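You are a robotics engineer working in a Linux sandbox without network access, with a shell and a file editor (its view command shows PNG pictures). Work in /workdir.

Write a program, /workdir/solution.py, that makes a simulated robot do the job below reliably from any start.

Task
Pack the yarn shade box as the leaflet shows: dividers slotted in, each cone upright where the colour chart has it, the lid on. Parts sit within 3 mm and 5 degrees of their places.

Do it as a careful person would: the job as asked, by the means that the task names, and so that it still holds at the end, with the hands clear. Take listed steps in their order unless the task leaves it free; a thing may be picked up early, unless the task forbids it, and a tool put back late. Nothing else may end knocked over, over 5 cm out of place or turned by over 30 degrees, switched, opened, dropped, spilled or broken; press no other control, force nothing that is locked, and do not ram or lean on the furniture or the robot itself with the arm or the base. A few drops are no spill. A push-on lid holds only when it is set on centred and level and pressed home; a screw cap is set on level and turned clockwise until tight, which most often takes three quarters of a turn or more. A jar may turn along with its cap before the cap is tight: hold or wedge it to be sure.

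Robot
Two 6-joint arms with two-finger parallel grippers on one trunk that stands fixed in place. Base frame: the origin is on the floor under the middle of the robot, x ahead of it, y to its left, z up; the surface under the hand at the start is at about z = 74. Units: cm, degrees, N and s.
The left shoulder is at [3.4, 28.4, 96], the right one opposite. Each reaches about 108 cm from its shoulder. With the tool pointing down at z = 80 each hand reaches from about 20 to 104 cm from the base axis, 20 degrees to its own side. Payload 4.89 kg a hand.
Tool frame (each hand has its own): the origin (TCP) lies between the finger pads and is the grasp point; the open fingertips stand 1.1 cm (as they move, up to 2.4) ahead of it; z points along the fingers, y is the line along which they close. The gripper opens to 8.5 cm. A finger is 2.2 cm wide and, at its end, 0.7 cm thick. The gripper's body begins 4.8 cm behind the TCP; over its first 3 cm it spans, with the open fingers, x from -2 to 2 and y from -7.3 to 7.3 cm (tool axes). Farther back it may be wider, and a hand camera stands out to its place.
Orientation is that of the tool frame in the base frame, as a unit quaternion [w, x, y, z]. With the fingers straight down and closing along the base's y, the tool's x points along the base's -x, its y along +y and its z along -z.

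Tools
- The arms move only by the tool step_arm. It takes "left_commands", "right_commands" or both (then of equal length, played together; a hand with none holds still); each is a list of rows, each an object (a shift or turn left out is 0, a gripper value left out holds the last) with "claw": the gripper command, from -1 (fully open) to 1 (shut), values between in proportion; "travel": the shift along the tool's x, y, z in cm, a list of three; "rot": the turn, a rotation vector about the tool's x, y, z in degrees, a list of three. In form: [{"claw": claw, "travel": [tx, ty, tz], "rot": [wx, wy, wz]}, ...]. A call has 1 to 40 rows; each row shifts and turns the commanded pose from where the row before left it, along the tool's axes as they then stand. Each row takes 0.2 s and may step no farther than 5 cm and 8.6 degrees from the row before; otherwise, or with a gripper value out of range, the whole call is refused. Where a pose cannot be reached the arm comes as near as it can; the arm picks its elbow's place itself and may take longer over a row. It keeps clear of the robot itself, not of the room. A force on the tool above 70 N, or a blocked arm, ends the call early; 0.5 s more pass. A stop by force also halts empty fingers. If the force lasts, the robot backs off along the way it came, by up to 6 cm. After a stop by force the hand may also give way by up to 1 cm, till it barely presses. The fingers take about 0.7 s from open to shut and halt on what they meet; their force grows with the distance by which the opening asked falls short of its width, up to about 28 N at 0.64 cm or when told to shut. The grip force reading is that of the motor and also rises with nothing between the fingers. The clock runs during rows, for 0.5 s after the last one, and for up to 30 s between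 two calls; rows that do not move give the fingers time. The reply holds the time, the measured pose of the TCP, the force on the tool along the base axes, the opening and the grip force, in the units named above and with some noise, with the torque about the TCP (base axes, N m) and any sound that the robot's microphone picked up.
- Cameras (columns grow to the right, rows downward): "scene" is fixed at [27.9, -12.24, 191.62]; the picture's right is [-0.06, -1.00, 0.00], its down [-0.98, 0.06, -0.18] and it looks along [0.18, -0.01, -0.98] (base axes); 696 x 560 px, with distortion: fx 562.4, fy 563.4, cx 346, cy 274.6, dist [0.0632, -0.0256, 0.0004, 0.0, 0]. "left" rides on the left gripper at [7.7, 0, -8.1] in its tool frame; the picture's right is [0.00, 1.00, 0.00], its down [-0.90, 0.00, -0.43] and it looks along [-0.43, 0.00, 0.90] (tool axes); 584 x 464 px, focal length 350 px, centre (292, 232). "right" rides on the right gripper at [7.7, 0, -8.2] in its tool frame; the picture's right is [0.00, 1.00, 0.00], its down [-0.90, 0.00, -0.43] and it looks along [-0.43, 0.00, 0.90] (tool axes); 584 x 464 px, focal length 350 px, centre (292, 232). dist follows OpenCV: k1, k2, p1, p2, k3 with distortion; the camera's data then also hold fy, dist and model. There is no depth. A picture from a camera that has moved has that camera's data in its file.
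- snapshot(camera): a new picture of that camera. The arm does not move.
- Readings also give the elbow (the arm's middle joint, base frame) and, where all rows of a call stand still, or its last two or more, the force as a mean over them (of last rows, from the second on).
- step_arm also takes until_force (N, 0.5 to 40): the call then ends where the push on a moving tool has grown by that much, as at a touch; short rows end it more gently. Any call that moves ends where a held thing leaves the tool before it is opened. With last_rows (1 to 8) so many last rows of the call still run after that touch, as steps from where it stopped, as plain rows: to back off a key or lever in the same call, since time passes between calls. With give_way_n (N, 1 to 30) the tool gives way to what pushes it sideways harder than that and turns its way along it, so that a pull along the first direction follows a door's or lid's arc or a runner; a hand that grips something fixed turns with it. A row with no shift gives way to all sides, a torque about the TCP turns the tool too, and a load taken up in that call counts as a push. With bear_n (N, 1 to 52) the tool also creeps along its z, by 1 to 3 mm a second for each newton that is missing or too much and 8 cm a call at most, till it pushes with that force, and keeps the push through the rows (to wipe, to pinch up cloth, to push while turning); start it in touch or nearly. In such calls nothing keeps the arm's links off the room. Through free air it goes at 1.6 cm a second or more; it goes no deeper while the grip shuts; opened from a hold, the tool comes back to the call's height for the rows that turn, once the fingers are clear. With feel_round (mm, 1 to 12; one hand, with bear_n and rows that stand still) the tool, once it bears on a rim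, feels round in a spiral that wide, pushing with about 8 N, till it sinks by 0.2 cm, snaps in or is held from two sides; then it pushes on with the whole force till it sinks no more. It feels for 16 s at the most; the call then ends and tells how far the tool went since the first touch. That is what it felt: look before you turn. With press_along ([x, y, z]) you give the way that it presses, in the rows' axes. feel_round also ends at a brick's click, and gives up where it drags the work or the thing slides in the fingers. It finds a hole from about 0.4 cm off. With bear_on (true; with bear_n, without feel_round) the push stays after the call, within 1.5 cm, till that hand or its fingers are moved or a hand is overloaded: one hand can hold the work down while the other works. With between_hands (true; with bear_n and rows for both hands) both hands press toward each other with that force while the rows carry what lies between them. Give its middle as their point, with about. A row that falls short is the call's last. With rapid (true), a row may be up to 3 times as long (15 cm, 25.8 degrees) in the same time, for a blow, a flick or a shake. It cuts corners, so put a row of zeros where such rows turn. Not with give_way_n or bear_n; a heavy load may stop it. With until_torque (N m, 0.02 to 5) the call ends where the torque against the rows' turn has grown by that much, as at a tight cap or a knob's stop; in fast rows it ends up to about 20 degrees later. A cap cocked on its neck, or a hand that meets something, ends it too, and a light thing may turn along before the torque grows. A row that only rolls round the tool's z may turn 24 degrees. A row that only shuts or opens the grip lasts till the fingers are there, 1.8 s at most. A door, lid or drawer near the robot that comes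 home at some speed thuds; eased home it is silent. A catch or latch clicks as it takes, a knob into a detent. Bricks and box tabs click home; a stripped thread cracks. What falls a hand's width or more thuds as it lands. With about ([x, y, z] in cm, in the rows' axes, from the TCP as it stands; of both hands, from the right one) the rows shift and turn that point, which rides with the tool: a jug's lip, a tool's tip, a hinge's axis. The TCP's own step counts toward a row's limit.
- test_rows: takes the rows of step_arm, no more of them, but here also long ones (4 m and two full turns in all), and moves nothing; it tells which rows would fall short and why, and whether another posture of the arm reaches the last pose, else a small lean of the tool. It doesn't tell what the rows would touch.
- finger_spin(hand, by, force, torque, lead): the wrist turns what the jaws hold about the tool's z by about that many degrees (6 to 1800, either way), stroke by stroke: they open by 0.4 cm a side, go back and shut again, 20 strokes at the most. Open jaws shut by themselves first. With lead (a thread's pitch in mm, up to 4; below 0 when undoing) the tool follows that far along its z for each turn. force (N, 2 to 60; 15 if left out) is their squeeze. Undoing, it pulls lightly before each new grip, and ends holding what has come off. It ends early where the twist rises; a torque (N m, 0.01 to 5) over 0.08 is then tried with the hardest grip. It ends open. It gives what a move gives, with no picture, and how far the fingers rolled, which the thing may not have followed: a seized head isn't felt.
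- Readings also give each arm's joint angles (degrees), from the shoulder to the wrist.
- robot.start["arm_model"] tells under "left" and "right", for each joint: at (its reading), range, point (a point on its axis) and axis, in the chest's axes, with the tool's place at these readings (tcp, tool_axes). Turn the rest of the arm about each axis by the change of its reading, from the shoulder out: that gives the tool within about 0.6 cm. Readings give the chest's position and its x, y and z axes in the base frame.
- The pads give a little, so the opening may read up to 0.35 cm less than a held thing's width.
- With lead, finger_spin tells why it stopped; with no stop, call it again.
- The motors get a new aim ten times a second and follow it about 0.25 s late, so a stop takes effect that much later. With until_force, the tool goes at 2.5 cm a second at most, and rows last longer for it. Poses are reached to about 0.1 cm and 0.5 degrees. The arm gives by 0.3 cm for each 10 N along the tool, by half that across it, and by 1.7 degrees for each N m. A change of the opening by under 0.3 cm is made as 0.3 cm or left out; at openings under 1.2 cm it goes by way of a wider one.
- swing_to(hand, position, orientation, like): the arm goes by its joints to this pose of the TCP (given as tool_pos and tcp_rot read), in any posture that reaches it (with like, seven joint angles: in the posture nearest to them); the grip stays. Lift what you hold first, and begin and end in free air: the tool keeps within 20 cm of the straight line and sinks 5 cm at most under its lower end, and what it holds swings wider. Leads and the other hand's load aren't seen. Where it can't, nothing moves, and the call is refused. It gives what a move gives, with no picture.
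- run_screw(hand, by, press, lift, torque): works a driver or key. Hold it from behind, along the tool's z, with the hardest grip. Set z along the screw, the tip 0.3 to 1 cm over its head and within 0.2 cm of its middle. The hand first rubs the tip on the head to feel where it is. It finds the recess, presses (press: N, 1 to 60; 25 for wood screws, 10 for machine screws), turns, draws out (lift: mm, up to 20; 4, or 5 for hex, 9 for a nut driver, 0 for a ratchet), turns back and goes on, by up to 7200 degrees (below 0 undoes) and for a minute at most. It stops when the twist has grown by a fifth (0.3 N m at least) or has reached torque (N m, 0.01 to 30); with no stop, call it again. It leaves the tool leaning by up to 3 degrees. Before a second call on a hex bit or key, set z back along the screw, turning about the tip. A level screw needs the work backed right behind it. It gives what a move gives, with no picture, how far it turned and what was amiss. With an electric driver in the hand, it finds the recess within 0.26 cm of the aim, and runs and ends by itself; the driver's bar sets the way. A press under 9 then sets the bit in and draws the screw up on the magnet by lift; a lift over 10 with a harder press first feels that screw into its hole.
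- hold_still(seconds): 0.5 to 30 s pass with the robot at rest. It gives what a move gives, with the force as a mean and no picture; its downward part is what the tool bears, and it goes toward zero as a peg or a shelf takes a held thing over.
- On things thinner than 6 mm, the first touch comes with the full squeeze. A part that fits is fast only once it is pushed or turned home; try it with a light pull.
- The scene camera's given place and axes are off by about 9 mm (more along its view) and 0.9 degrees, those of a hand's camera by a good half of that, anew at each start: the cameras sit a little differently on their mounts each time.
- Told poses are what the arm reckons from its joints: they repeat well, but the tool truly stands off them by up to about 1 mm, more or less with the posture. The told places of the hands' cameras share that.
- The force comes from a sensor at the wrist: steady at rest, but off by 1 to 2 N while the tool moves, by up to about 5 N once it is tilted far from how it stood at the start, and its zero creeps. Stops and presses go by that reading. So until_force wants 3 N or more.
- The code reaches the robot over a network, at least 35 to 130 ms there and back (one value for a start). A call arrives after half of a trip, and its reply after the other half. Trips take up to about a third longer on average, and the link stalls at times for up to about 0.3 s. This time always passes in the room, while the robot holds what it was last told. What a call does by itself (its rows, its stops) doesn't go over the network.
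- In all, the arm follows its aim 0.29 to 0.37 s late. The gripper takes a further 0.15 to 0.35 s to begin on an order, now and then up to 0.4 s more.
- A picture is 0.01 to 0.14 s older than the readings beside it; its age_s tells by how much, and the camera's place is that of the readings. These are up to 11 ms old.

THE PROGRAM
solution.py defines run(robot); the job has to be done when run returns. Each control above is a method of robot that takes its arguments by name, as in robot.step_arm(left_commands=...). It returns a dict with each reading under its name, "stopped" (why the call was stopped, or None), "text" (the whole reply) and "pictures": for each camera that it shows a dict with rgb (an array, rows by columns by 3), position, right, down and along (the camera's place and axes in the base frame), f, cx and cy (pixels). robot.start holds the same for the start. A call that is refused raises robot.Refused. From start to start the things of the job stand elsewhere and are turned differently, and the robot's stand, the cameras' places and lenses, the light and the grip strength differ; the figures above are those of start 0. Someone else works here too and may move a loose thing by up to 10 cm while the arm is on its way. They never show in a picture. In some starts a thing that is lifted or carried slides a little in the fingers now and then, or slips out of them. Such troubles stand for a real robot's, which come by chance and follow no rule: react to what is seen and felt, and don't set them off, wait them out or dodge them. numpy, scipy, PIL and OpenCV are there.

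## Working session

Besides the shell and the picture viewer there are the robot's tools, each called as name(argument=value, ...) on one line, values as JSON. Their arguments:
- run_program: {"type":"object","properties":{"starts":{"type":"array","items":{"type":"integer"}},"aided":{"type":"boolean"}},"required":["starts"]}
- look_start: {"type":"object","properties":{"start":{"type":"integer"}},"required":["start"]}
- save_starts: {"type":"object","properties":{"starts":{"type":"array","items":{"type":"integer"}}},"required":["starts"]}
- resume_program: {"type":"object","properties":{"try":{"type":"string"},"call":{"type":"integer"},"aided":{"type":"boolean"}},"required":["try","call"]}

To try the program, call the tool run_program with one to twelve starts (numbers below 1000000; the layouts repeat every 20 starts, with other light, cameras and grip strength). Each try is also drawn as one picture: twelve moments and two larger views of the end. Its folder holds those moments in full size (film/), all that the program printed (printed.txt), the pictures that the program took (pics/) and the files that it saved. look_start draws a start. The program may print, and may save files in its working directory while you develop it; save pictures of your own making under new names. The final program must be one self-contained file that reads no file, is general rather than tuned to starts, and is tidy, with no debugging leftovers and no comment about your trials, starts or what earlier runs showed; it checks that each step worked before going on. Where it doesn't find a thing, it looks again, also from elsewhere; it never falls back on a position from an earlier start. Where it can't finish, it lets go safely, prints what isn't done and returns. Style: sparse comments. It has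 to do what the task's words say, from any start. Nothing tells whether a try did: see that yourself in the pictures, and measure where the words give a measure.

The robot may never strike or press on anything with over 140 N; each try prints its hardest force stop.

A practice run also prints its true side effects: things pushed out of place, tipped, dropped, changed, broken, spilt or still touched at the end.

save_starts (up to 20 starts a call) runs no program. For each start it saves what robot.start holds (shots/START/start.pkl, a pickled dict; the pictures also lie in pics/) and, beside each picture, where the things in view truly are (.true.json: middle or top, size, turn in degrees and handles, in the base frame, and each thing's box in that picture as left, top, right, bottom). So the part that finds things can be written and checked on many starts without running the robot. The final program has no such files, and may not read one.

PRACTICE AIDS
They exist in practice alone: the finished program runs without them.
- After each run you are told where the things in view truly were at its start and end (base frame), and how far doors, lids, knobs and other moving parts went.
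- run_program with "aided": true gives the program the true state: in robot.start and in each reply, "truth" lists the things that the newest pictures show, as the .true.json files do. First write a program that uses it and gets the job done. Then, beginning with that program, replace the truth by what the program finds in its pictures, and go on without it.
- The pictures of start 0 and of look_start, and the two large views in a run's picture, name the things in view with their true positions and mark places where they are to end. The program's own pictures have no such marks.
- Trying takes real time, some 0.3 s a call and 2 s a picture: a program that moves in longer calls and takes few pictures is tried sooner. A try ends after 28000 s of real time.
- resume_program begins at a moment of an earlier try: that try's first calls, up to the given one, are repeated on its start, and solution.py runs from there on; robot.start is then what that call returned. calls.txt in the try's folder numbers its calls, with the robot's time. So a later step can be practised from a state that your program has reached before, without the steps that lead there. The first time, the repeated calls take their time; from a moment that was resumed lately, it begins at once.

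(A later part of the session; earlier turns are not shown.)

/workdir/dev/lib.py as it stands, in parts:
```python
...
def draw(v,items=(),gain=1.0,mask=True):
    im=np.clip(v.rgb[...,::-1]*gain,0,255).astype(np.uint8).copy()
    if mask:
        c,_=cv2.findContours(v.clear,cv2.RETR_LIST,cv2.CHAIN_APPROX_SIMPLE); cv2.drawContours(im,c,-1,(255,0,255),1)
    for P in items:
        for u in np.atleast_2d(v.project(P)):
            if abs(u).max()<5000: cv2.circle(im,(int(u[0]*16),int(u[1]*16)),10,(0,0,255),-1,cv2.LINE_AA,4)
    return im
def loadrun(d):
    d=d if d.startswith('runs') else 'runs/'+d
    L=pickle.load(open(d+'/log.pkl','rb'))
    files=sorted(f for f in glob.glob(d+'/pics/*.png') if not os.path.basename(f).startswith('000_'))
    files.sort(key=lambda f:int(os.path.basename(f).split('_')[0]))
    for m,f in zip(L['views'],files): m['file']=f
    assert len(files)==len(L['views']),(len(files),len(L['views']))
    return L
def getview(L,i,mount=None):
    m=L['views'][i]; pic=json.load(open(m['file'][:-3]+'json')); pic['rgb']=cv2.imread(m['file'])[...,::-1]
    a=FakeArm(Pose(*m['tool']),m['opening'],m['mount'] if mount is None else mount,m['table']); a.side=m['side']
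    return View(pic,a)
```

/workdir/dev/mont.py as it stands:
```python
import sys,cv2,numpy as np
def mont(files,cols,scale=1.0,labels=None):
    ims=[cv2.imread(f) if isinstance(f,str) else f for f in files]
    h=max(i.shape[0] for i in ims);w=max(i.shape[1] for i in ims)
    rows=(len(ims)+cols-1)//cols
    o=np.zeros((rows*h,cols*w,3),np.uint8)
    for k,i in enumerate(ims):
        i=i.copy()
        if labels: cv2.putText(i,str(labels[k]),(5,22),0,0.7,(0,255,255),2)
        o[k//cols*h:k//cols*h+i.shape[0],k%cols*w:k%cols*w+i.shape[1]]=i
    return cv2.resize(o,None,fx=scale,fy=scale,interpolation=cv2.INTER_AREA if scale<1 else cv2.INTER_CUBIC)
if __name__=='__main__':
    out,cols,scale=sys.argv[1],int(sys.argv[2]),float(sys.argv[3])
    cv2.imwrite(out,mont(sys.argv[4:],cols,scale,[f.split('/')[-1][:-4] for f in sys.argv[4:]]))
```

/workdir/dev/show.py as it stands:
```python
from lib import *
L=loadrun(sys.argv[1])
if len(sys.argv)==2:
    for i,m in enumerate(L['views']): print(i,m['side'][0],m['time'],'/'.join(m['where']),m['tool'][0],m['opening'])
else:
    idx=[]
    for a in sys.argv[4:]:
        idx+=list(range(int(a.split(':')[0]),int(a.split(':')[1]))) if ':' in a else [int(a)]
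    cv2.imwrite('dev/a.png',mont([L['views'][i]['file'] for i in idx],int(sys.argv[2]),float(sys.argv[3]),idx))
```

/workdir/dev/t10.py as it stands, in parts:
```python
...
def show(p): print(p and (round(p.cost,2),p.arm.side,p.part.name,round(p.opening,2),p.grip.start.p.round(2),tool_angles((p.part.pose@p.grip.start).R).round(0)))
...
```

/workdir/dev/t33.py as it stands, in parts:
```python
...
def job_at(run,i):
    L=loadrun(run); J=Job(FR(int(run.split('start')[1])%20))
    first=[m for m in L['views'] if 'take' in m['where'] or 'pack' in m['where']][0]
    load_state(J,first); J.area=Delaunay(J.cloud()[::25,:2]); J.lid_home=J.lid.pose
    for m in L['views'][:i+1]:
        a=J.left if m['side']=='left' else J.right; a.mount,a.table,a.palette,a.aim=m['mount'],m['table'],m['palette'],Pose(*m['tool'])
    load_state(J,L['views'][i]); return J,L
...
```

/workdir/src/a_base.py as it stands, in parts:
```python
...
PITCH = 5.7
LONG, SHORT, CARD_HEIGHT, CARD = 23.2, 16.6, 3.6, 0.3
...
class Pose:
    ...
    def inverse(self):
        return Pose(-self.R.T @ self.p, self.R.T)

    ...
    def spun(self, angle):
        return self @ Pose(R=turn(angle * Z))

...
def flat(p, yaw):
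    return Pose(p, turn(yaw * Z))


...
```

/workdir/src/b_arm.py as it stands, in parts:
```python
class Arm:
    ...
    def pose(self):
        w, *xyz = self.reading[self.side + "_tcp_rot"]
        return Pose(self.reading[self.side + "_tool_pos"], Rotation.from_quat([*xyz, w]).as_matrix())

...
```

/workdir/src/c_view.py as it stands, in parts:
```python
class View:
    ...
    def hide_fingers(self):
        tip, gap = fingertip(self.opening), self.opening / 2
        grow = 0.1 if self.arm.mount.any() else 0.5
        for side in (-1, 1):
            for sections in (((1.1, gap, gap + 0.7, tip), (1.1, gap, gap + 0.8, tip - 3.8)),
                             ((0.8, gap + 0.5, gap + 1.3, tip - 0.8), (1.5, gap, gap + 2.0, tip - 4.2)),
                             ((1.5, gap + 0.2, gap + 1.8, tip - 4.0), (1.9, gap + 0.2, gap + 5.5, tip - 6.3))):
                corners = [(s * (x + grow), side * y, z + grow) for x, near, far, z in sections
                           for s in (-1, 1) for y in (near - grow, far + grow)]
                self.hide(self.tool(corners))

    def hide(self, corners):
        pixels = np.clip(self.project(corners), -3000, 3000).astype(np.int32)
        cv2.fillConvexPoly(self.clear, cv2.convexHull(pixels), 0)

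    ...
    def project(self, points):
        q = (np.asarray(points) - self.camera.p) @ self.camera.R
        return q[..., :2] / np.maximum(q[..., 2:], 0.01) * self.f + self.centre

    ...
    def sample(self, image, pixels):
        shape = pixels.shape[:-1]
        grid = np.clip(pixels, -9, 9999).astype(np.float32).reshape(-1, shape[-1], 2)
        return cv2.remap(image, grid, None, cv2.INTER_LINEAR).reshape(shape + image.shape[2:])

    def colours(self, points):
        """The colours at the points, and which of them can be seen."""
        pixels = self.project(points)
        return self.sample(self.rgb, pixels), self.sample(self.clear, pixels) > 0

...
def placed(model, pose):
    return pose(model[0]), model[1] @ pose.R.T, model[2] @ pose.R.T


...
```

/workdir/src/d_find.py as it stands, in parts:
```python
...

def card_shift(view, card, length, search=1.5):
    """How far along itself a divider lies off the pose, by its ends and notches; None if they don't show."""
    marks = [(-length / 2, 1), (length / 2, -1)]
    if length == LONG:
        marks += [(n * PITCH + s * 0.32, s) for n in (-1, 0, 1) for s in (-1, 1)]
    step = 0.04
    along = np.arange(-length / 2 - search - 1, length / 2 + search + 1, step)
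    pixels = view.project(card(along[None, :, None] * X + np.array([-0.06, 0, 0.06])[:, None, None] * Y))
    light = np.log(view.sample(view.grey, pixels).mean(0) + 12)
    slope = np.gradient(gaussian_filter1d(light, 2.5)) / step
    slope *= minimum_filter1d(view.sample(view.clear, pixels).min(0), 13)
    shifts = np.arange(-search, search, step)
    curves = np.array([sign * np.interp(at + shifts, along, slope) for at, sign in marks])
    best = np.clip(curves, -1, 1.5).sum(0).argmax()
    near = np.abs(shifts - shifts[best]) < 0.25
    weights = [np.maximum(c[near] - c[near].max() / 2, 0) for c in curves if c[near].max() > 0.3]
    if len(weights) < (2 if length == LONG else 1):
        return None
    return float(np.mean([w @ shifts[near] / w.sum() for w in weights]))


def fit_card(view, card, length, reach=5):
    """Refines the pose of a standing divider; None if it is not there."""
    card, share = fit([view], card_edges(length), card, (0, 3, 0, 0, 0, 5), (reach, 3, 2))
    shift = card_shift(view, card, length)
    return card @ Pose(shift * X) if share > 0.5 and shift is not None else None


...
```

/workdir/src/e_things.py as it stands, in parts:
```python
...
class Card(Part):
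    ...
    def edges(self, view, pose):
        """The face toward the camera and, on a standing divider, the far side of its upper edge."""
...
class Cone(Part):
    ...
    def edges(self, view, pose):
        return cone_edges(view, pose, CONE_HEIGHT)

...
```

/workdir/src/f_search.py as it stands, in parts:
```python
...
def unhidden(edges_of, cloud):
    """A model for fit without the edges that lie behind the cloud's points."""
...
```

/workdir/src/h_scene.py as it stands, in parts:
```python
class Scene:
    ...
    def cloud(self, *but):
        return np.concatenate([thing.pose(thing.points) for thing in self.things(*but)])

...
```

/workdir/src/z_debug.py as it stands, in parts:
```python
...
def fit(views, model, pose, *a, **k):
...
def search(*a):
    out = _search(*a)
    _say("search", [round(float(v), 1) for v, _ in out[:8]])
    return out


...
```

```bash
cd /workdir; sed -n 150,225p runs/017_start38/log.txt | cut -c1-130; python3 dev/show.py 017_start38 3 1.0 32 33 34 35 36 30
```

```text
 271.2     dip right [P[ 54.93 -11.29  81.99][ 0.   0.  86.9],P[ 54.94 -11.19  81.99][ 0.   0.  86.9],P[ 54.92 -11.39  81.99][ 0. 
 272.8       .. right ['move', 'feel'] [] [ 54.93 -10.29  82.79] 0.29 [0.9, 0.2, -0.8] [0.0, 0.14, 0.02]
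 274.1       .. right ['move', 'settle'] [] [ 54.91 -10.31  82.48] 0.29 [1.2, 0.68, -0.25] [-0.1, 0.19, 0.02]
 275.4       .. right ['dip', 'slot_short'] [] [ 55.   -10.3   81.96] 0.29 [-0.04, -1.52, 2.6] [0.29, 0.09, 0.05]
 276.9       .. right ['dip', 'slot_short'] [] [ 54.95 -10.16  82.51] 0.29 [0.7, -0.24, -1.12] [0.05, 0.13, 0.01]
 278.2       .. right ['dip', 'slot_short'] [] [ 54.94 -10.16  81.93] 0.29 [0.48, -0.89, 1.6] [0.13, 0.11, 0.04]
 279.8       .. right ['dip', 'slot_short'] [] [ 54.98 -10.36  82.5 ] 0.29 [0.16, 0.2, -0.23] [-0.07, 0.03, 0.01]
 281.1       .. right ['dip', 'slot_short'] [] [ 54.97 -10.35  81.92] 0.29 [0.57, -0.63, 0.38] [0.11, 0.11, 0.03]
 282.4       .. right ['dip', 'slot_short'] [] [ 55.   -10.35  81.78] 0.32 [-0.47, -1.55, 4.34] [0.29, 0.05, 0.07]
 283.9       .. right ['dip', 'slot_short'] [] [ 54.97 -10.05  82.51] 0.29 [0.42, -0.17, -0.44] [0.05, 0.03, 0.0]
 285.2       .. right ['dip', 'slot_short'] [] [ 55.   -10.04  81.74] 0.29 [0.04, -1.91, 2.51] [0.33, 0.07, 0.06]
 286.7       .. right ['dip', 'slot_short'] [] [ 54.9  -10.42  82.52] 0.29 [1.42, -0.17, 0.18] [0.04, 0.22, -0.01]
 288.0       .. right ['dip', 'slot_short'] [] [ 54.9  -10.42  81.65] 0.29 [-0.02, -0.69, 2.22] [0.09, 0.01, 0.05]
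 289.5       .. right ['dip', 'slot_short'] [] [ 54.81 -10.21  82.5 ] 0.29 [1.21, 0.25, -0.83] [-0.06, 0.2, 0.01]
 290.8       .. right ['dip', 'slot_short'] [] [ 54.8  -10.23  81.64] 0.29 [1.94, -0.45, 1.35] [0.05, 0.16, -0.01]
 292.3       .. right ['dip', 'slot_short'] [] [ 55.2  -10.22  82.52] 0.29 [0.64, -0.12, -0.54] [0.04, 0.08, 0.02]
 293.6       .. right ['dip', 'slot_short'] [] [ 55.23 -10.13  82.12] 0.29 [-0.52, 1.91, 11.75] [-0.13, 0.18, 0.02]
 295.1       .. right ['dip', 'slot_short'] [] [ 54.75 -10.26  81.99] 0.32 [1.93, -0.49, 1.49] [0.2, 0.1, -0.06]
 296.4       .. right ['dip', 'slot_short'] [] [ 54.75 -10.25  81.75] 0.29 [1.25, -2.4, 5.1] [0.29, -0.03, -0.03]
 297.9       .. right ['dip', 'slot_short'] [] [ 55.08 -10.21  82.43] 0.29 [1.18, 0.16, -0.58] [-0.01, 0.17, 0.03]
 299.2       .. right ['dip', 'slot_short'] [] [ 55.13 -10.14  82.06] 0.29 [-1.48, 0.47, 10.81] [-0.22, 0.13, 0.02]
 300.9       .. right ['dip', 'slot_short'] [] [ 54.67 -10.4   82.46] 0.29 [0.74, -0.31, -0.69] [0.01, 0.1, -0.01]
 302.2       .. right ['dip', 'slot_short'] [] [ 54.68 -10.43  81.71] 0.29 [-0.02, -1.66, 3.79] [0.27, -0.03, 0.07]
 303.7       .. right ['dip', 'slot_short'] [] [ 55.14 -10.4   82.46] 0.29 [0.69, 0.24, -0.36] [-0.06, 0.1, 0.01]
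 305.0       .. right ['dip', 'slot_short'] [] [ 55.16 -10.34  82.04] 0.29 [-1.07, 0.11, 11.22] [-0.15, 0.08, -0.02]
 305.0     press_home right None P[ 54.93 -11.29  78.39][ 0.   0.  86.9]
 305.0       => False
 305.0     hoist right 2.938489851620801
 307.7       .. right ['move', 'feel'] [] [ 55.05 -10.39  84.49] 0.29 [0.76, -0.12, -0.67] [0.02, 0.11, -0.01]
 307.7       => weight 1.17 short divider
 307.7     level_card right P[-5.7  0.   4.4][ 0.  0. 90.]
 312.8       !! right ['move', 'feel'] ['TOUCH'] [49.13 -9.97 82.05] 0.29 [1.3, 0.2, -0.8] [0.01, 0.17, 0.01]
 315.5     fit gauge [v36] 0.82 [0. 0. 0.] [ 0. -0.  0.] 
 315.5     fit track_box [v36] 0.98 [-0.17  0.03  0.  ] [ 0.   0.  -0.2] [ 60.46 -11.56  73.99]
 317.2     dip right [P[ 54.77 -11.24  81.99][ 0.   0.  86.7],P[ 54.77 -11.14  81.99][ 0.   0.  86.7],P[ 54.76 -11.34  81.99][ 0. 
 318.7       .. right ['move', 'feel'] [] [54.76 -9.95 82.62] 0.29 [1.0, -0.2, -1.5] [0.02, 0.13, 0.01]
 320.1       .. right ['move', 'settle'] [] [54.82 -9.9  82.3 ] 0.29 [0.53, 0.58, -0.04] [-0.1, 0.1, 0.04]
 321.4       .. right ['dip', 'slot_short'] [] [54.86 -9.93 81.92] 0.29 [0.62, -1.41, 2.73] [0.23, 0.05, 0.01]
 322.9       .. right ['dip', 'slot_short'] [] [54.83 -9.84 82.37] 0.29 [0.41, -0.5, -0.8] [0.06, 0.04, 0.01]
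 324.2       .. right ['dip', 'slot_short'] [] [54.84 -9.84 81.86] 0.29 [-0.4, -0.66, 2.73] [0.13, -0.02, 0.05]
 325.7       .. right ['dip', 'slot_short'] [] [ 54.81 -10.08  82.38] 0.29 [0.93, -0.23, -0.85] [0.03, 0.12, 0.02]
 327.0       .. right ['dip', 'slot_short'] [] [ 54.8  -10.07  81.82] 0.29 [0.39, -1.04, 1.51] [0.23, 0.07, 0.04]
 328.5       .. right ['dip', 'slot_short'] [] [54.79 -9.74 82.34] 0.29 [0.3, -0.14, -0.97] [0.04, 0.05, -0.01]
 329.8       .. right ['dip', 'slot_short'] [] [54.79 -9.71 81.81] 0.29 [0.18, -0.56, -0.16] [0.11, 0.08, 0.05]
 331.1       .. right ['dip', 'slot_short'] [] [54.82 -9.72 81.71] 0.32 [-0.46, -2.42, 3.66] [0.33, 0.08, 0.08]
 332.6       .. right ['dip', 'slot_short'] [] [ 54.83 -10.14  82.39] 0.29 [0.19, -0.28, -0.08] [0.04, 0.05, 0.0]
 333.9       .. right ['dip', 'slot_short'] [] [ 54.84 -10.19  81.57] 0.29 [0.14, -1.93, 2.89] [0.29, 0.11, 0.07]
 335.4       .. right ['dip', 'slot_short'] [] [54.63 -9.92 82.37] 0.29 [0.77, -0.35, -0.93] [0.09, 0.12, 0.02]
 336.7       .. right ['dip', 'slot_short'] [] [54.66 -9.93 81.6 ] 0.29 [2.4, -0.9, 1.62] [0.21, 0.09, 0.01]
 338.3       .. right ['dip', 'slot_short'] [] [54.99 -9.92 82.38] 0.29 [0.68, 0.07, -0.94] [0.02, 0.1, 0.04]
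 339.6       .. right ['dip', 'slot_short'] [] [55.03 -9.86 82.  ] 0.29 [-0.02, 1.53, 10.78] [-0.08, 0.18, -0.01]
 341.1       .. right ['dip', 'slot_short'] [] [54.65 -9.91 81.88] 0.29 [0.87, -0.07, 1.67] [0.06, 0.01, -0.02]
 342.4       .. right ['dip', 'slot_short'] [] [54.66 -9.94 81.15] 0.29 [0.5, -3.11, 3.16] [0.28, 0.1, 0.01]
 343.7       .. right ['dip', 'slot_short'] [] [54.66 -9.95 80.8 ] 0.29 [0.77, -2.3, 3.94] [0.3, 0.17, 0.05]
 345.2       .. right ['dip', 'slot_short'] [] [54.98 -9.97 81.79] 0.29 [-0.61, -0.36, -0.52] [0.08, 0.11, -0.04]
 346.5       .. right ['dip', 'slot_short'] [] [55.02 -9.84 81.23] 0.29 [-0.45, -0.53, -0.35] [0.08, 0.05, 0.01]
 347.8       .. right ['dip', 'slot_short'] [] [55.02 -9.83 80.92] 0.29 [0.7, -0.48, 0.08] [0.08, 0.18, 0.03]
 347.8       => P[ 54.97 -11.15  81.99][ 0.   0.  86.7]
 347.8     dip right [P[ 54.97 -11.15  80.19][ 0.   0.  86.7],P[ 54.82 -11.14  80.19][ 0.   0.  86.7],P[ 55.12 -11.16  80.19][ 0. 
 348.7       .. right ['move', 'feel'] [] [55.02 -9.83 80.92] 0.29 [1.11, -0.35, -0.09] [0.07, 0.16, 0.03]
 350.0       .. right ['move', 'settle'] [] [55.03 -9.85 80.79] 0.29 [-1.03, -1.52, 6.9] [0.07, 0.14, 0.04]
 351.3       .. right ['dip', 'slot_short'] [] [55.05 -9.84 80.75] 0.29 [-4.69, -2.67, 23.24] [-0.11, 0.2, 0.02]
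 352.9       .. right ['dip', 'slot_short'] [] [55.04 -9.83 80.74] 0.29 [-0.15, -3.76, 25.36] [-0.11, 0.13, 0.01]
 354.2       .. right ['dip', 'slot_short'] [] [55.03 -9.79 80.27] 0.29 [-0.67, -3.14, 27.29] [-0.02, 0.24, -0.01]
 355.7       .. right ['dip', 'slot_short'] [] [55.08 -9.79 80.28] 0.29 [-5.15, -0.62, 16.5] [-0.04, 0.24, 0.01]
 357.0       .. right ['dip', 'slot_short'] [] [55.08 -9.8  80.2 ] 0.29 [-7.83, -1.51, 27.32] [-0.01, 0.21, -0.01]
 358.6       .. right ['dip', 'slot_short'] [] [55.01 -9.8  80.23] 0.29 [5.91, -1.02, 12.26] [-0.03, 0.04, -0.06]
 359.9       .. right ['dip', 'slot_short'] [] [54.98 -9.79 80.2 ] 0.29 [2.66, -3.15, 25.98] [0.02, 0.16, -0.05]
 361.4       .. right ['dip', 'slot_short'] [] [55.17 -9.78 80.19] 0.29 [-6.3, -0.81, 15.08] [-0.03, 0.13, 0.04]
 362.7       .. right ['dip', 'slot_short'] [] [55.2  -9.77 80.14] 0.29 [-9.37, -1.36, 28.11] [-0.07, 0.16, 0.0]
 364.2       .. right ['dip', 'slot_short'] [] [55.16 -9.78 80.16] 0.32 [1.57, 0.56, 11.81] [0.04, 0.02, -0.2]
 365.5       .. right ['dip', 'slot_short'] [] [55.17 -9.79 80.13] 0.32 [-0.72, -0.98, 23.75] [0.0, 0.08, -0.18]
 367.0       .. right ['dip', 'slot_short'] [] [55.15 -9.79 80.14] 0.32 [1.19, -0.71, 10.65] [0.03, 0.11, 0.27]
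 368.3       .. right ['dip', 'slot_short'] [] [55.16 -9.79 80.12] 0.32 [-1.88, -2.35, 24.02] [0.04, 0.19, 0.23]
 369.8       .. right ['dip', 'slot_short'] [] [55.01 -9.8  80.13] 0.32 [2.79, -0.84, 10.26] [-0.04, 0.04, -0.12]
 371.1       .. right ['dip', 'slot_short'] [] [55.02 -9.8  80.1 ] 0.32 [0.65, -3.4, 23.54] [-0.11, 0.17, -0.08]
```

View /workdir/dev/a.png

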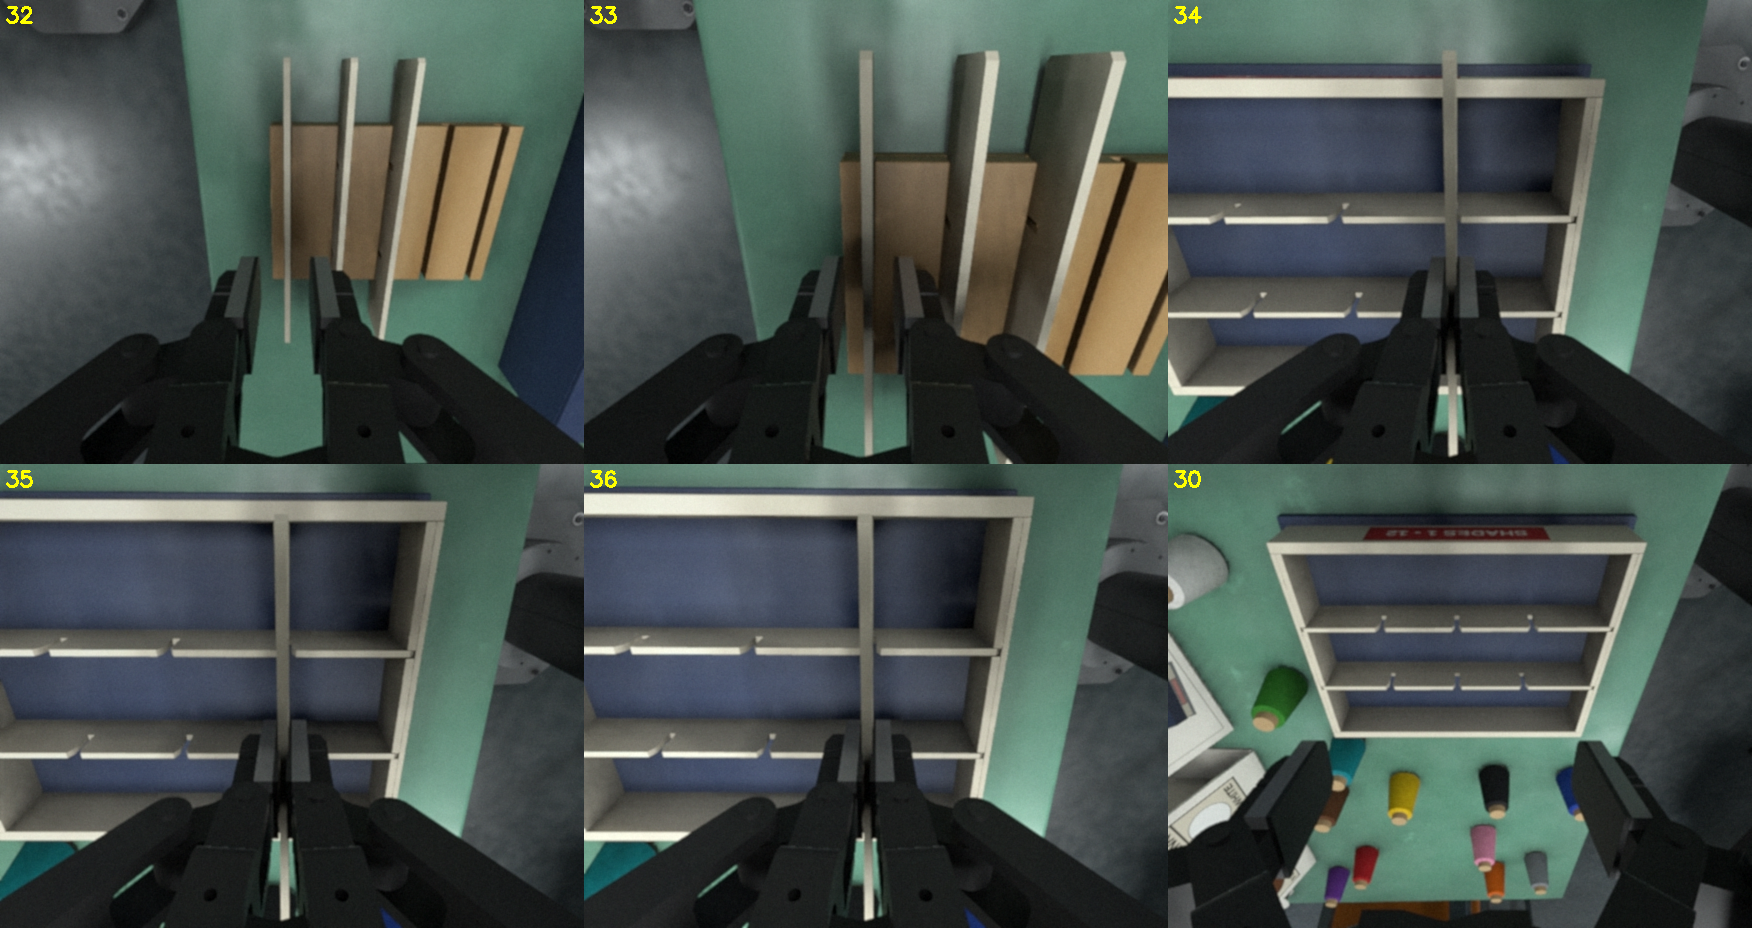

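```bash
cd /workdir; cat dev/lib.py | head -60; cat dev/t33.py; python3 - <<'E'
import pickle
L=pickle.load(open('/workdir/runs/016_start7/log.pkl','rb'))
print(L['views'][30]['truth'][:2])
E
```

```text
import sys,glob,json,pickle,time,os
sys.path.insert(0,'/workdir/dev')
for f in sorted(glob.glob('/workdir/src/[a-y]_*.py')): exec(compile(open(f).read(),f,'exec'))
from mont import mont
np.set_printoptions(suppress=True,linewidth=200,precision=3)
class FakeArm:
    def __init__(s,pose,opening,mount=None,table=74.0): s.pose=pose;s.opening=opening;s.mount=np.zeros(6) if mount is None else np.array(mount);s.table=table
CAM=Pose([7.7,0,-8.2],np.array([[0,1,0],[-.903,0,-.43],[-.43,0,.903]]).T)
def mkview(pic,opening=8.5,mount=None):
    told=Pose(pic['position'], np.array([pic[k] for k in ("right","down","along")]).T)
    return View(pic,FakeArm(told@CAM.inverse(),opening,mount))
def draw(v,items=(),gain=1.0,mask=True):
    im=np.clip(v.rgb[...,::-1]*gain,0,255).astype(np.uint8).copy()
    if mask:
        c,_=cv2.findContours(v.clear,cv2.RETR_LIST,cv2.CHAIN_APPROX_SIMPLE); cv2.drawContours(im,c,-1,(255,0,255),1)
    for P in items:
        for u in np.atleast_2d(v.project(P)):
            if abs(u).max()<5000: cv2.circle(im,(int(u[0]*16),int(u[1]*16)),10,(0,0,255),-1,cv2.LINE_AA,4)
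    return im
def loadrun(d):
    d=d if d.startswith('runs') else 'runs/'+d
    L=pickle.load(open(d+'/log.pkl','rb'))
    files=sorted(f for f in glob.glob(d+'/pics/*.png') if not os.path.basename(f).startswith('000_'))
    files.sort(key=lambda f:int(os.path.basename(f).split('_')[0]))
    for m,f in zip(L['views'],files): m['file']=f
    assert len(files)==len(L['views']),(len(files),len(L['views']))
    return L
def getview(L,i,mount=None):
    m=L['views'][i]; pic=json.load(open(m['file'][:-3]+'json')); pic['rgb']=cv2.imread(m['file'])[...,::-1]
    a=FakeArm(Pose(*m['tool']),m['opening'],m['mount'] if mount is None else mount,m['table']); a.side=m['side']
    return View(pic,a)
from t30 import *
class FR:
    class Refused(Exception): pass
    def __init__(s,n): s.start=pickle.load(open(f'/workdir/shots/{n}/start.pkl','rb'))
def job_at(run,i):
    L=loadrun(run); J=Job(FR(int(run.split('start')[1])%20))
    first=[m for m in L['views'] if 'take' in m['where'] or 'pack' in m['where']][0]
    load_state(J,first); J.area=Delaunay(J.cloud()[::25,:2]); J.lid_home=J.lid.pose
    for m in L['views'][:i+1]:
        a=J.left if m['side']=='left' else J.right; a.mount,a.table,a.palette,a.aim=m['mount'],m['table'],m['palette'],Pose(*m['tool'])
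    load_state(J,L['views'][i]); return J,L
if __name__=='__main__':
    J,L=job_at('015_start7',36); arm=J.right; part=J.cards[1] if not J.cards[1].packed else J.cards[0]
    g=[g for g in part.grips if np.allclose(g.start.p.round(1),[5.5,-2.4,-1.8],atol=.11)][0]
    arm.load,arm.held=part,g.seat.inverse(); arm.aim=part.pose@g.seat; arm.reading=dict(arm.reading,right_grip_width=3.6)
    cloud=J.cloud(); stance=Pose(R=tool_axes(0,0,30)); load=(stance@arm.held)(part.skin(1.5)[:,:3]); tree=cKDTree(cloud[:,:2]); n=[0]*4
    for x,y,yaw in product(range(36,73,3),range(-48,49,3),range(-90,91,30)):
        pose=flat((x,y,arm.table-load[:,2].min()),yaw); pts=pose(load)[:,:2]; room=tree.query(pts,distance_upper_bound=7)[0].min()
        if room>1.5:
            n[0]+=1
            if (J.area.find_simplex(pts)>=0).all():
                n[1]+=1; tool=pose@stance
                if clearance(tool,hand(4.8,3.6),cloud)>1:
                    n[2]+=1; n[3]+=arm.reaches(tool,tool.raised(10),hover_for(arm,tool))
    print(n, J.area.points[J.area.convex_hull[:,0]].round(0).tolist(), J.lid.pose.p)
[{'name': 'shade box', 'centre': [60.9, 5.1, 76.2], 'size': [25.1, 19.4, 4.4], 'yaw': -95.0, 'tilt': 0, 'foot_top_z': [74.0, 78.4]}, {'name': 'long divider', 'centre': [63.8, 4.9, 76.6], 'size': [23.2, 0.3, 3.6], 'yaw': 85.0, 'tilt': 0, 'foot_top_z': [74.8, 78.4]}]
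```

```bash
cd /workdir; cat > dev/t35.py <<'E'
from lib import *
# along-length estimates of short dividers: side view (pose), hover view, grasp view, held view
for run in sys.argv[1:]:
    L=loadrun(run); V=L['views']; print('==',run,[m for m in V if m['side']=='right'][-1]['mount'].round(2))
    for i,m in enumerate(V):
        if m['where'][:1]==['put_card'] and V[i-1]['where'][0]=='seize':
            g=V[i-1]; tool=Pose(*g['tool'])
            cands=[(np.linalg.norm(np.array(t[3][0])-tool.p),t) for t in g['things'] if 'divider' in t[0] and t[3]]
            t=min(cands,key=lambda c:c[0])[1]; pose=Pose(*t[3]); length=LONG if 'long' in t[0] else SHORT
            if (tool.inverse()@pose).R[0,0]>0: pose=pose.spun(180)
            held=tool.inverse()@pose
            out=[card_shift(getview(L,k),pose,length) for k in (i-3,i-2,i-1)]
            v=getview(L,i); out.append(card_shift(v,v.tool@held,length))
            print(i,t[0][:5],pose.p.round(2),'dir',pose.R[:2,0].round(0),held.p.round(2),[None if o is None else round(o,2) for o in out])
E
python3 dev/t35.py 017_start21 017_start25 017_start33 017_start36 017_start38 017_start39 | head -70
```

```text
== 017_start21 [ 0.28 -0.72  0.76  0.09  0.02 -0.27]
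22 long  [ 59.87 -22.47  78.09] dir [0. 1.] [ 0.07 -0.05  0.35] [0.0, -0.08, -0.24, -0.16]
27 long  [ 62.75 -22.87  78.09] dir [0. 1.] [0.01 0.03 0.71] [0.0, -0.11, -0.26, -0.23]
32 short [ 50.87 -21.08  78.09] dir [0. 1.] [-0.68 -0.01  0.31] [-0.0, -0.18, -0.2, -0.16]
37 short [ 53.82 -21.58  78.09] dir [0. 1.] [-0.73 -0.05  0.35] [-0.0, -0.13, -0.13, -0.08]
42 short [ 56.75 -22.03  78.09] dir [0. 1.] [-0.67  0.01  0.75] [0.0, -0.12, -0.14, -0.1]
== 017_start25 [-0.12 -0.07  0.65 -0.09 -0.36  0.28]
21 long  [ 61.36 -33.24  78.23] dir [ 0. -1.] [ 0.01 -0.05  0.31] [0.0, 0.0, 0.06, -0.02]
26 long  [ 64.36 -33.09  78.23] dir [ 0. -1.] [ 0.02 -0.03  0.64] [0.0, -0.0, 0.04, 0.02]
32 short [ 52.4  -33.71  78.23] dir [ 0. -1.] [-0.72  0.03  0.28] [0.0, -0.04, 0.04, -0.69]
38 short [ 55.38 -33.53  78.23] dir [ 0. -1.] [-0.65  0.03  0.32] [-0.0, -0.01, 0.09, 0.07]
43 short [ 58.38 -33.39  78.23] dir [ 0. -1.] [-0.67  0.02  0.72] [0.0, -0.01, 0.06, 0.04]
== 017_start33 [-0.34  0.57  0.34  0.49  0.46  0.26]
21 long  [ 46.29 -34.54  78.17] dir [0. 1.] [-0.09  0.03  0.3 ] [-0.0, -0.05, -0.04, -0.02]
26 long  [ 49.27 -35.2   78.17] dir [0. 1.] [0.   0.   0.65] [-0.0, 0.01, 0.02, -0.14]
32 short [ 37.53 -32.62  78.17] dir [0. 1.] [-0.72 -0.02  0.35] [-0.0, -0.08, -0.01, -0.01]
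37 short [ 40.46 -33.28  78.17] dir [0. 1.] [-0.7  -0.01  0.29] [-0.0, -0.03, 0.03, 0.02]
42 short [ 43.41 -33.91  78.17] dir [0. 1.] [-0.69  0.01  0.66] [-0.0, -0.04, 0.0, 0.03]
== 017_start36 [ 0.11  0.26  0.18 -0.53  0.16 -0.25]
21 long  [ 55.33 -25.09  78.22] dir [0. 1.] [-0.04 -0.02  0.3 ] [-0.0, -0.05, -0.05, -0.06]
26 long  [ 58.3  -25.54  78.22] dir [0. 1.] [-0.    0.    0.71] [-0.0, -0.03, -0.03, -0.02]
31 short [ 46.43 -23.68  78.22] dir [0. 1.] [-0.68  0.01  0.35] [-0.0, -0.09, -0.03, -0.02]
36 short [ 49.39 -24.2   78.22] dir [0. 1.] [-0.66 -0.04  0.27] [-0.0, -0.06, 0.03, 0.03]
41 short [ 52.36 -24.63  78.22] dir [0. 1.] [-0.67 -0.03  0.68] [-0.0, -0.09, 0.01, 0.02]
== 017_start38 [ 0.24  0.63 -0.53 -0.14  0.06 -0.06]
24 long  [ 56.81 -37.18  78.19] dir [-0. -1.] [ 0.04 -0.    0.31] [-0.0, -0.02, 0.04, 0.04]
29 long  [ 59.82 -37.2   78.19] dir [-0. -1.] [-0.03  0.04  0.75] [0.0, -0.03, 0.05, 0.04]
34 short [ 47.79 -37.13  78.19] dir [-0. -1.] [-0.68  0.    0.32] [-0.0, -0.09, -1.42, -1.42]
68 short [ 69.23 -41.2   84.27] dir [ 0. -1.] [-0.71 -0.06  0.32] [0.0, -0.1, -1.45, -1.45]
91 short [ 69.2  -42.07  84.27] dir [ 0. -1.] [-0.64 -0.03  0.31] [0.0, -0.08, -1.38, -1.37]
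114 short [ 69.12 -41.49  84.2 ] dir [ 0. -1.] [-0.67  0.02  0.29] [-0.0, -0.08, -1.48, -1.48]
137 short [ 69.29 -42.39  84.26] dir [ 0. -1.] [-0.7   0.06  0.3 ] [0.0, -0.06, -1.45, -1.45]
164 short [ 69.23 -41.27  84.28] dir [ 0. -1.] [-0.71  0.01  0.3 ] [-0.0, -0.11, -1.45, -1.45]
185 short [ 69.27 -40.82  84.27] dir [ 0. -1.] [-0.75  0.01  0.29] [0.0, -0.1, -1.5, -0.04]
212 short [ 69.19 -41.59  84.26] dir [ 0. -1.] [-0.68 -0.05  0.34] [0.0, -0.11, -1.38, -1.38]
239 short [ 69.19 -41.16  84.25] dir [ 0. -1.] [-0.7   0.01  0.32] [-0.0, -0.11, -1.41, -1.41]
== 017_start39 [ 0.08 -0.44 -0.25  0.26  0.05 -0.09]
21 long  [ 49.44 -29.97  78.25] dir [0. 1.] [0.04 0.02 0.34] [0.0, -0.02, -0.07, -0.05]
26 long  [ 52.46 -30.05  78.25] dir [0. 1.] [ 0.06 -0.08  0.68] [0.0, -0.01, -0.06, -0.06]
31 short [ 40.41 -29.73  78.25] dir [0. 1.] [-0.69 -0.02  0.29] [-0.0, -0.09, -0.15, -0.12]
36 short [ 43.4  -29.83  78.25] dir [0. 1.] [-0.69  0.02  0.29] [-0.0, -0.06, -0.07, -0.08]
41 short [ 46.39 -29.93  78.25] dir [0. 1.] [-0.72 -0.04  0.67] [0.0, -0.07, -0.08, -0.01]
```

```bash
cd /workdir; cat > dev/t36.py <<'E'
from lib import *
def cases(run):
    L=loadrun(run); V=L['views']
    for i,m in enumerate(V):
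        if m['where'][:1]==['put_card'] and V[i-1]['where'][0]=='seize':
            g=V[i-1]; tool=Pose(*g['tool'])
            cands=[(np.linalg.norm(np.array(t[3][0])-tool.p),t) for t in g['things'] if 'divider' in t[0] and t[3]]
            t=min(cands,key=lambda c:c[0])[1]; pose=Pose(*t[3]); length=LONG if 'long' in t[0] else SHORT
            if (tool.inverse()@pose).R[0,0]>0: pose=pose.spun(180)
            yield L,i,pose,tool.inverse()@pose,length
if __name__=='__main__':
    rows=[]
    for run,ii in (('017_start38',34),('017_start25',32),('017_start21',32)):
        for L,i,pose,held,length in cases(run):
            if i!=ii: continue
            for k in (i-1,i):
                v=getview(L,k); card=pose if k<i else v.tool@held
                along=np.arange(-12,-4,.01); ys=np.arange(-.8,.8,.01)
                px=v.project(card(along[None,:,None]*X+ys[:,None,None]*Y))
                im=np.clip(v.sample(v.rgb,px)[...,::-1]*1.2,0,255).astype(np.uint8).copy()
                cv2.line(im,(370,0),(370,30),(0,0,255),1)
                g=np.zeros((110,800,3),np.uint8); c=v.sample(v.rgb,px)[74:86].mean(0)
                for ch in range(3):
                    col=[0,0,0]; col[2-ch]=255
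                    cv2.polylines(g,[np.int32(np.c_[np.arange(800),109-(np.log(c[:,ch]+12)-4)*70])],False,col,1)
                rows.append(np.vstack([im,g]))
    cv2.imwrite('dev/a.png',np.vstack([np.hstack(rows[k:k+2]) for k in range(0,len(rows),2)]))
E
python3 dev/t36.py
```

```text
(no output)
```

View /workdir/dev/a.png

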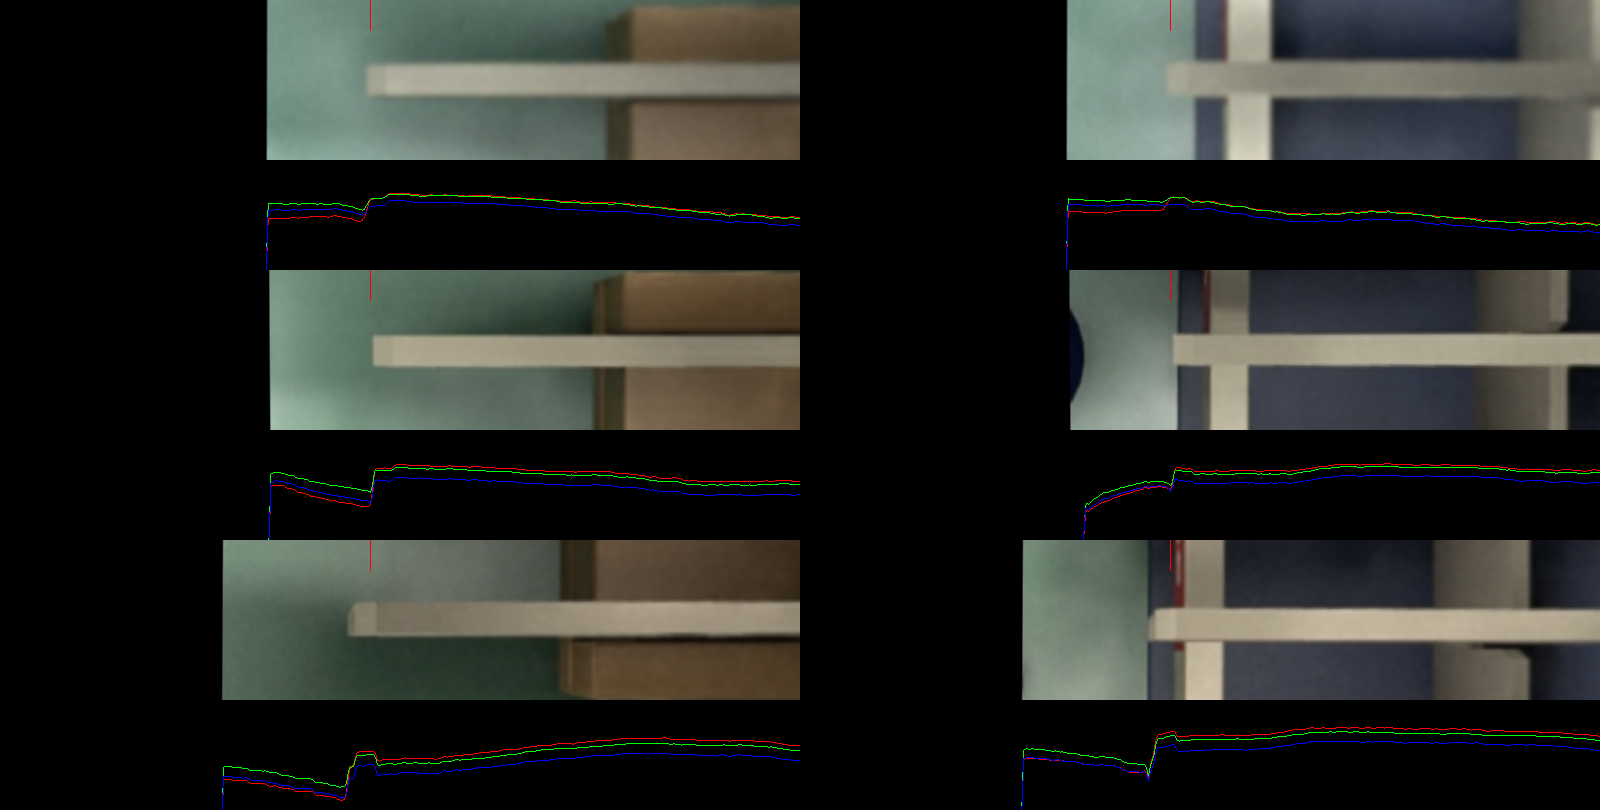

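```bash
cd /workdir; cp -r src old/src_017; cat dev/ed.py; python3 - <<'E'
import re
p='/workdir/src/c_view.py'; s=open(p).read()
s=s.replace("""                self.hide(self.tool(corners))

""","""                self.hide(self.tool(corners))
        self.hide(self.tool(list(product((0, 2 + grow), (-5, 5), (-6, -4.6 + grow)))))

""",1)
open(p,'w').write(s)
p='/workdir/src/d_find.py'; s=open(p).read()
a=s.index("def card_shift("); b=s.index("def fit_card(")
new='''def card_shift(view, card, length, search=1.5):
    """How far along itself a divider lies off the pose, by its ends and notches; None if they don't show."""
    step = 0.04
    along = np.arange(-length / 2 - search - 1, length / 2 + search + 1, step)
    rgb, seen = view.colours(card(along[None, :, None] * X + np.array([-0.32, -0.05, 0.05, 0.32])[:, None, None] * Y))
    colour, known = np.log(rgb + 12), minimum_filter1d(seen[1:3].all(0), 13)
    top = colour[1:3].mean(0)
    contrast = np.linalg.norm(colour[[0, 3]] - top, axis=2).min(0)
    change, rise = (gaussian_filter1d(profile, 2.5, axis=0, order=1) / step for profile in (top, contrast))
    # At an end the top's colour changes and it ceases to stand out from both sides; a notch is only darker.
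    marks = [(-s * length / 2, np.minimum(np.linalg.norm(change, axis=1), s * rise)) for s in (-1, 1)]
    if length == LONG:
        marks += [(n * PITCH + s * 0.32, s * change.mean(1)) for n in (-1, 0, 1) for s in (-1, 1)]
    shifts = np.arange(-search, search, step)
    curves = np.array([np.interp(at + shifts, along, strength * known) for at, strength in marks])
    near = np.abs(shifts - shifts[np.clip(curves, -1, 1.5).sum(0).argmax()]) < 0.25
    weights = [np.maximum(c[near] - c[near].max() / 2, 0) for c in curves if c[near].max() > 0.3]
    if len(weights) < (2 if length == LONG else 1):
        return None
    return float(np.mean([w @ shifts[near] / w.sum() for w in weights]))


'''
old=s[a:b]; open('/workdir/dev/old_shift.py','w').write(old.replace('def card_shift','def old_shift'))
open(p,'w').write(s[:a]+new+s[b:])
E
cat > dev/t37.py <<'E'
from t36 import *
exec(open('dev/old_shift.py').read())
f=lambda o:' None' if o is None else '%5.2f'%o
rows=[]
for run in sys.argv[1:]:
    for L,i,pose,held,length in cases(run):
        if pose.R[2,2]<.99 or abs(held.p[0])>1.5: continue
        vs=[getview(L,k) for k in (i-3,i-2,i-1,i)]; ps=[pose]*3+[vs[3].tool@held]
        if L['views'][i-3]['where'][:2]!=['inspect','take']: continue
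        o=[old_shift(v,p,length) for v,p in zip(vs,ps)]; n=[card_shift(v,p,length) for v,p in zip(vs,ps)]
        t=[card_shift(v,p@Pose(d*X),length) for d in (-.8,.8) for v,p in ((vs[0],ps[0]),(vs[3],ps[3]))]
        t=[None if x is None else x+d for x,d in zip(t,(-.8,-.8,.8,.8))]
        rows.append([length]+[np.nan if x is None else x for x in o+n+t])
        r=np.array(rows[-1][5:])
        if not np.all(np.abs(r[[0,3,4,5,6,7]])<.2): print(run,i,length,'old',*map(f,o),'new',*map(f,n),'offset',*map(f,t))
rows=np.array(rows)
for length in (LONG,SHORT):
    r=rows[rows[:,0]==length,1:]; print(length,len(r),'median',np.nanmedian(r,0).round(2),'\n  mad',(1.48*np.nanmedian(abs(r-np.nanmedian(r,0)),0)).round(2),'nan',np.isnan(r).sum(0))
E
python3 dev/t37.py $(ls runs | grep -E '^01[3-7]_')
```

```text
def sub(path, a, b, n=1):
    path='/workdir/src/'+path
    s=open(path).read(); assert s.count(a)>=1, (path,a); open(path,'w').write(s.replace(a,b,n))
def between(path, a, b, new):
    path='/workdir/src/'+path
    s=open(path).read(); i=s.index(a); j=s.index(b,i); open(path,'w').write(s[:i]+new+s[j:])
013_start3 43 23.2 old  0.00 -0.01 -0.07  0.67 new -0.00 -0.01 -0.07  0.67 offset -0.00  0.61 -0.00  0.67
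015_start6 31 16.6 old -0.00 -0.05 -0.06 -0.17 new  0.01 -0.05 -0.05 -0.25 offset  0.01 -0.25  0.01 -0.25
015_start6 43 16.6 old -0.00 -0.10 -0.13 -0.22 new  0.03 -0.10 -0.19 -0.24 offset  0.03 -0.24  0.03 -0.24
017_start21 27 23.2 old  0.00 -0.11 -0.26 -0.23 new  0.00 -0.11 -0.26 -0.22 offset  0.00 -0.22  0.00 -0.22
23.2 44 median [ 0.   -0.01 -0.01 -0.04 -0.   -0.   -0.01 -0.04 -0.   -0.04 -0.   -0.04] 
  mad [0.   0.02 0.07 0.05 0.   0.02 0.07 0.05 0.   0.05 0.   0.05] nan [0 0 0 0 0 0 0 0 0 0 0 0]
16.6 63 median [-0.   -0.06 -0.01 -0.02  0.   -0.06 -0.01 -0.01  0.   -0.01  0.   -0.01] 
  mad [0.   0.03 0.05 0.08 0.01 0.04 0.05 0.1  0.01 0.1  0.01 0.1 ] nan [0 0 0 0 0 0 2 0 0 0 0 0]
```

```bash
cd /workdir; python3 - <<'E'
import glob,re,collections
c=collections.Counter()
for f in sorted(glob.glob('runs/01[2-7]_*/log.txt')):
    if 'start38' in f: continue
    L=open(f).read().split('\n'); 
    for k,l in enumerate(L):
        if re.search(r' dip right| dip left',l):
            j=k+1;n=0
            while '..' in L[j][:30] or '!!' in L[j][:30]: n+="['dip'" in L[j]; j+=1
            kind='lid' if any('put_lid' in x for x in L[max(k-6,0):k]) else 'notch' if '=>' in L[k-1] else 'wall'
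            c[kind,n,'=>' in L[j]]+=1
            if kind!='lid' and n>5: print(f,k,kind,n,'=>' in L[j])
for k in sorted(c): print(k,c[k])
E
cat dev/t30.py | head -30; cat > dev/t38.py <<'E'
from t33 import *
J,L=job_at('017_start38',49); part=J.cards[2]
for ids in ((37,38,39,40),(41,42,43,44),(45,46,47,48),(49,50,51,52)):
    views=[getview(L,i) for i in ids]; pose=flat((69.22,-39.31,73.99+6.55+3.6),-89)
    m=unhidden(part.edges,J.cloud(part)); p,s=fit(views,m,pose,(1,1,1,15,15,15),(6,3,2),coloured=True)
    p2,s2=fit(views,unhidden(part.crown,J.cloud(part)),pose,(0,1,1,0,5,5),(6,3,2))
    print(p.p.round(2),round(s,2),p2.p.round(2),round(s2,2))
ims=[]
for v in views:
    e=placed(m(v,p),p); found,normal,vis,good=v.edges(*e,2,True); ok=good&(abs(((v.project(e[0])-found)*normal).sum(1))<1)
    im=draw(v,[e[0][~ok]]); ims.append(im)
cv2.imwrite('dev/a.png',np.vstack([np.hstack(ims[:2]),np.hstack(ims[2:])]))
E
python3 dev/t38.py
```

```text
runs/013_start3/log.txt 51 wall 15 True
runs/013_start3/log.txt 72 notch 14 False
runs/017_start25/log.txt 140 wall 23 False
('lid', 2, True) 16
('notch', 2, True) 64
('notch', 14, False) 1
('wall', 2, True) 64
('wall', 15, True) 1
('wall', 23, False) 1
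from lib import *
def scene_at(m):
    S=Scene.__new__(Scene); S.box,S.rack,S.lid=new_box(),Thing("rack", Slab((5, 6.8), 0, 1.6)),Lid()
    S.cards=[Card(l,0,0) for l in (LONG,LONG,SHORT,SHORT,SHORT)]; S.cones=[Cone(s) for s in range(12)]; S.parts=[*S.cards,*S.cones,S.lid]
    class A: load=None
    S.left=S.right=A; S.rng=np.random.default_rng(0)
    return S
def load_state(S,m):
    for t,(n,sure,packed,p) in zip((S.box,S.rack,*S.parts),m['things']): t.sure,t.packed,t.pose=sure,packed,p and Pose(*p)
if __name__=='__main__':
  S=scene_at(None)
  for run in sys.argv[1:]:
    L=loadrun(run); out=[]
    for i,m in enumerate(L['views'][:-1]):
        if m['where'][0]=='put_cone' and m['opening']>3.8:
            load_state(S,m); v=getview(L,i)
            c=min(S.cones,key=lambda c:np.linalg.norm(c.pose.p-v.tool.p))
            S.track_box(v); c.pose=S.box.pose@c.place
            model=unhidden(c.crown,S.cloud(c))
            fs=[fit([v],model,c.pose,c.slack,(f,3,2),True) for f in (3,12)]
            tr=[t for t in m['truth'] or [] if 'cone' in t['name']]
            t=min(tr,key=lambda t:np.linalg.norm(t['centre']-c.centre))
            p,s=max(fs,key=lambda f:f[1])
            out.append('%s %.2f/%.2f e%.2f'%(c.name[:4],fs[0][1],fs[1][1],np.linalg.norm((p.p-t['centre'])[:2])))
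    print(run,'; '.join(out))
[ 69.17 -39.26  84.32] 0.72 [ 69.17 -39.31  84.33] 0.72
[ 69.23 -39.5   84.27] 0.85 [ 69.22 -39.31  84.25] 0.93
[ 69.21 -39.27  84.25] 0.76 [ 69.22 -39.31  84.22] 0.88
[ 69.22 -39.31  84.25] 0.7 [ 69.21 -39.31  84.27] 0.74
```

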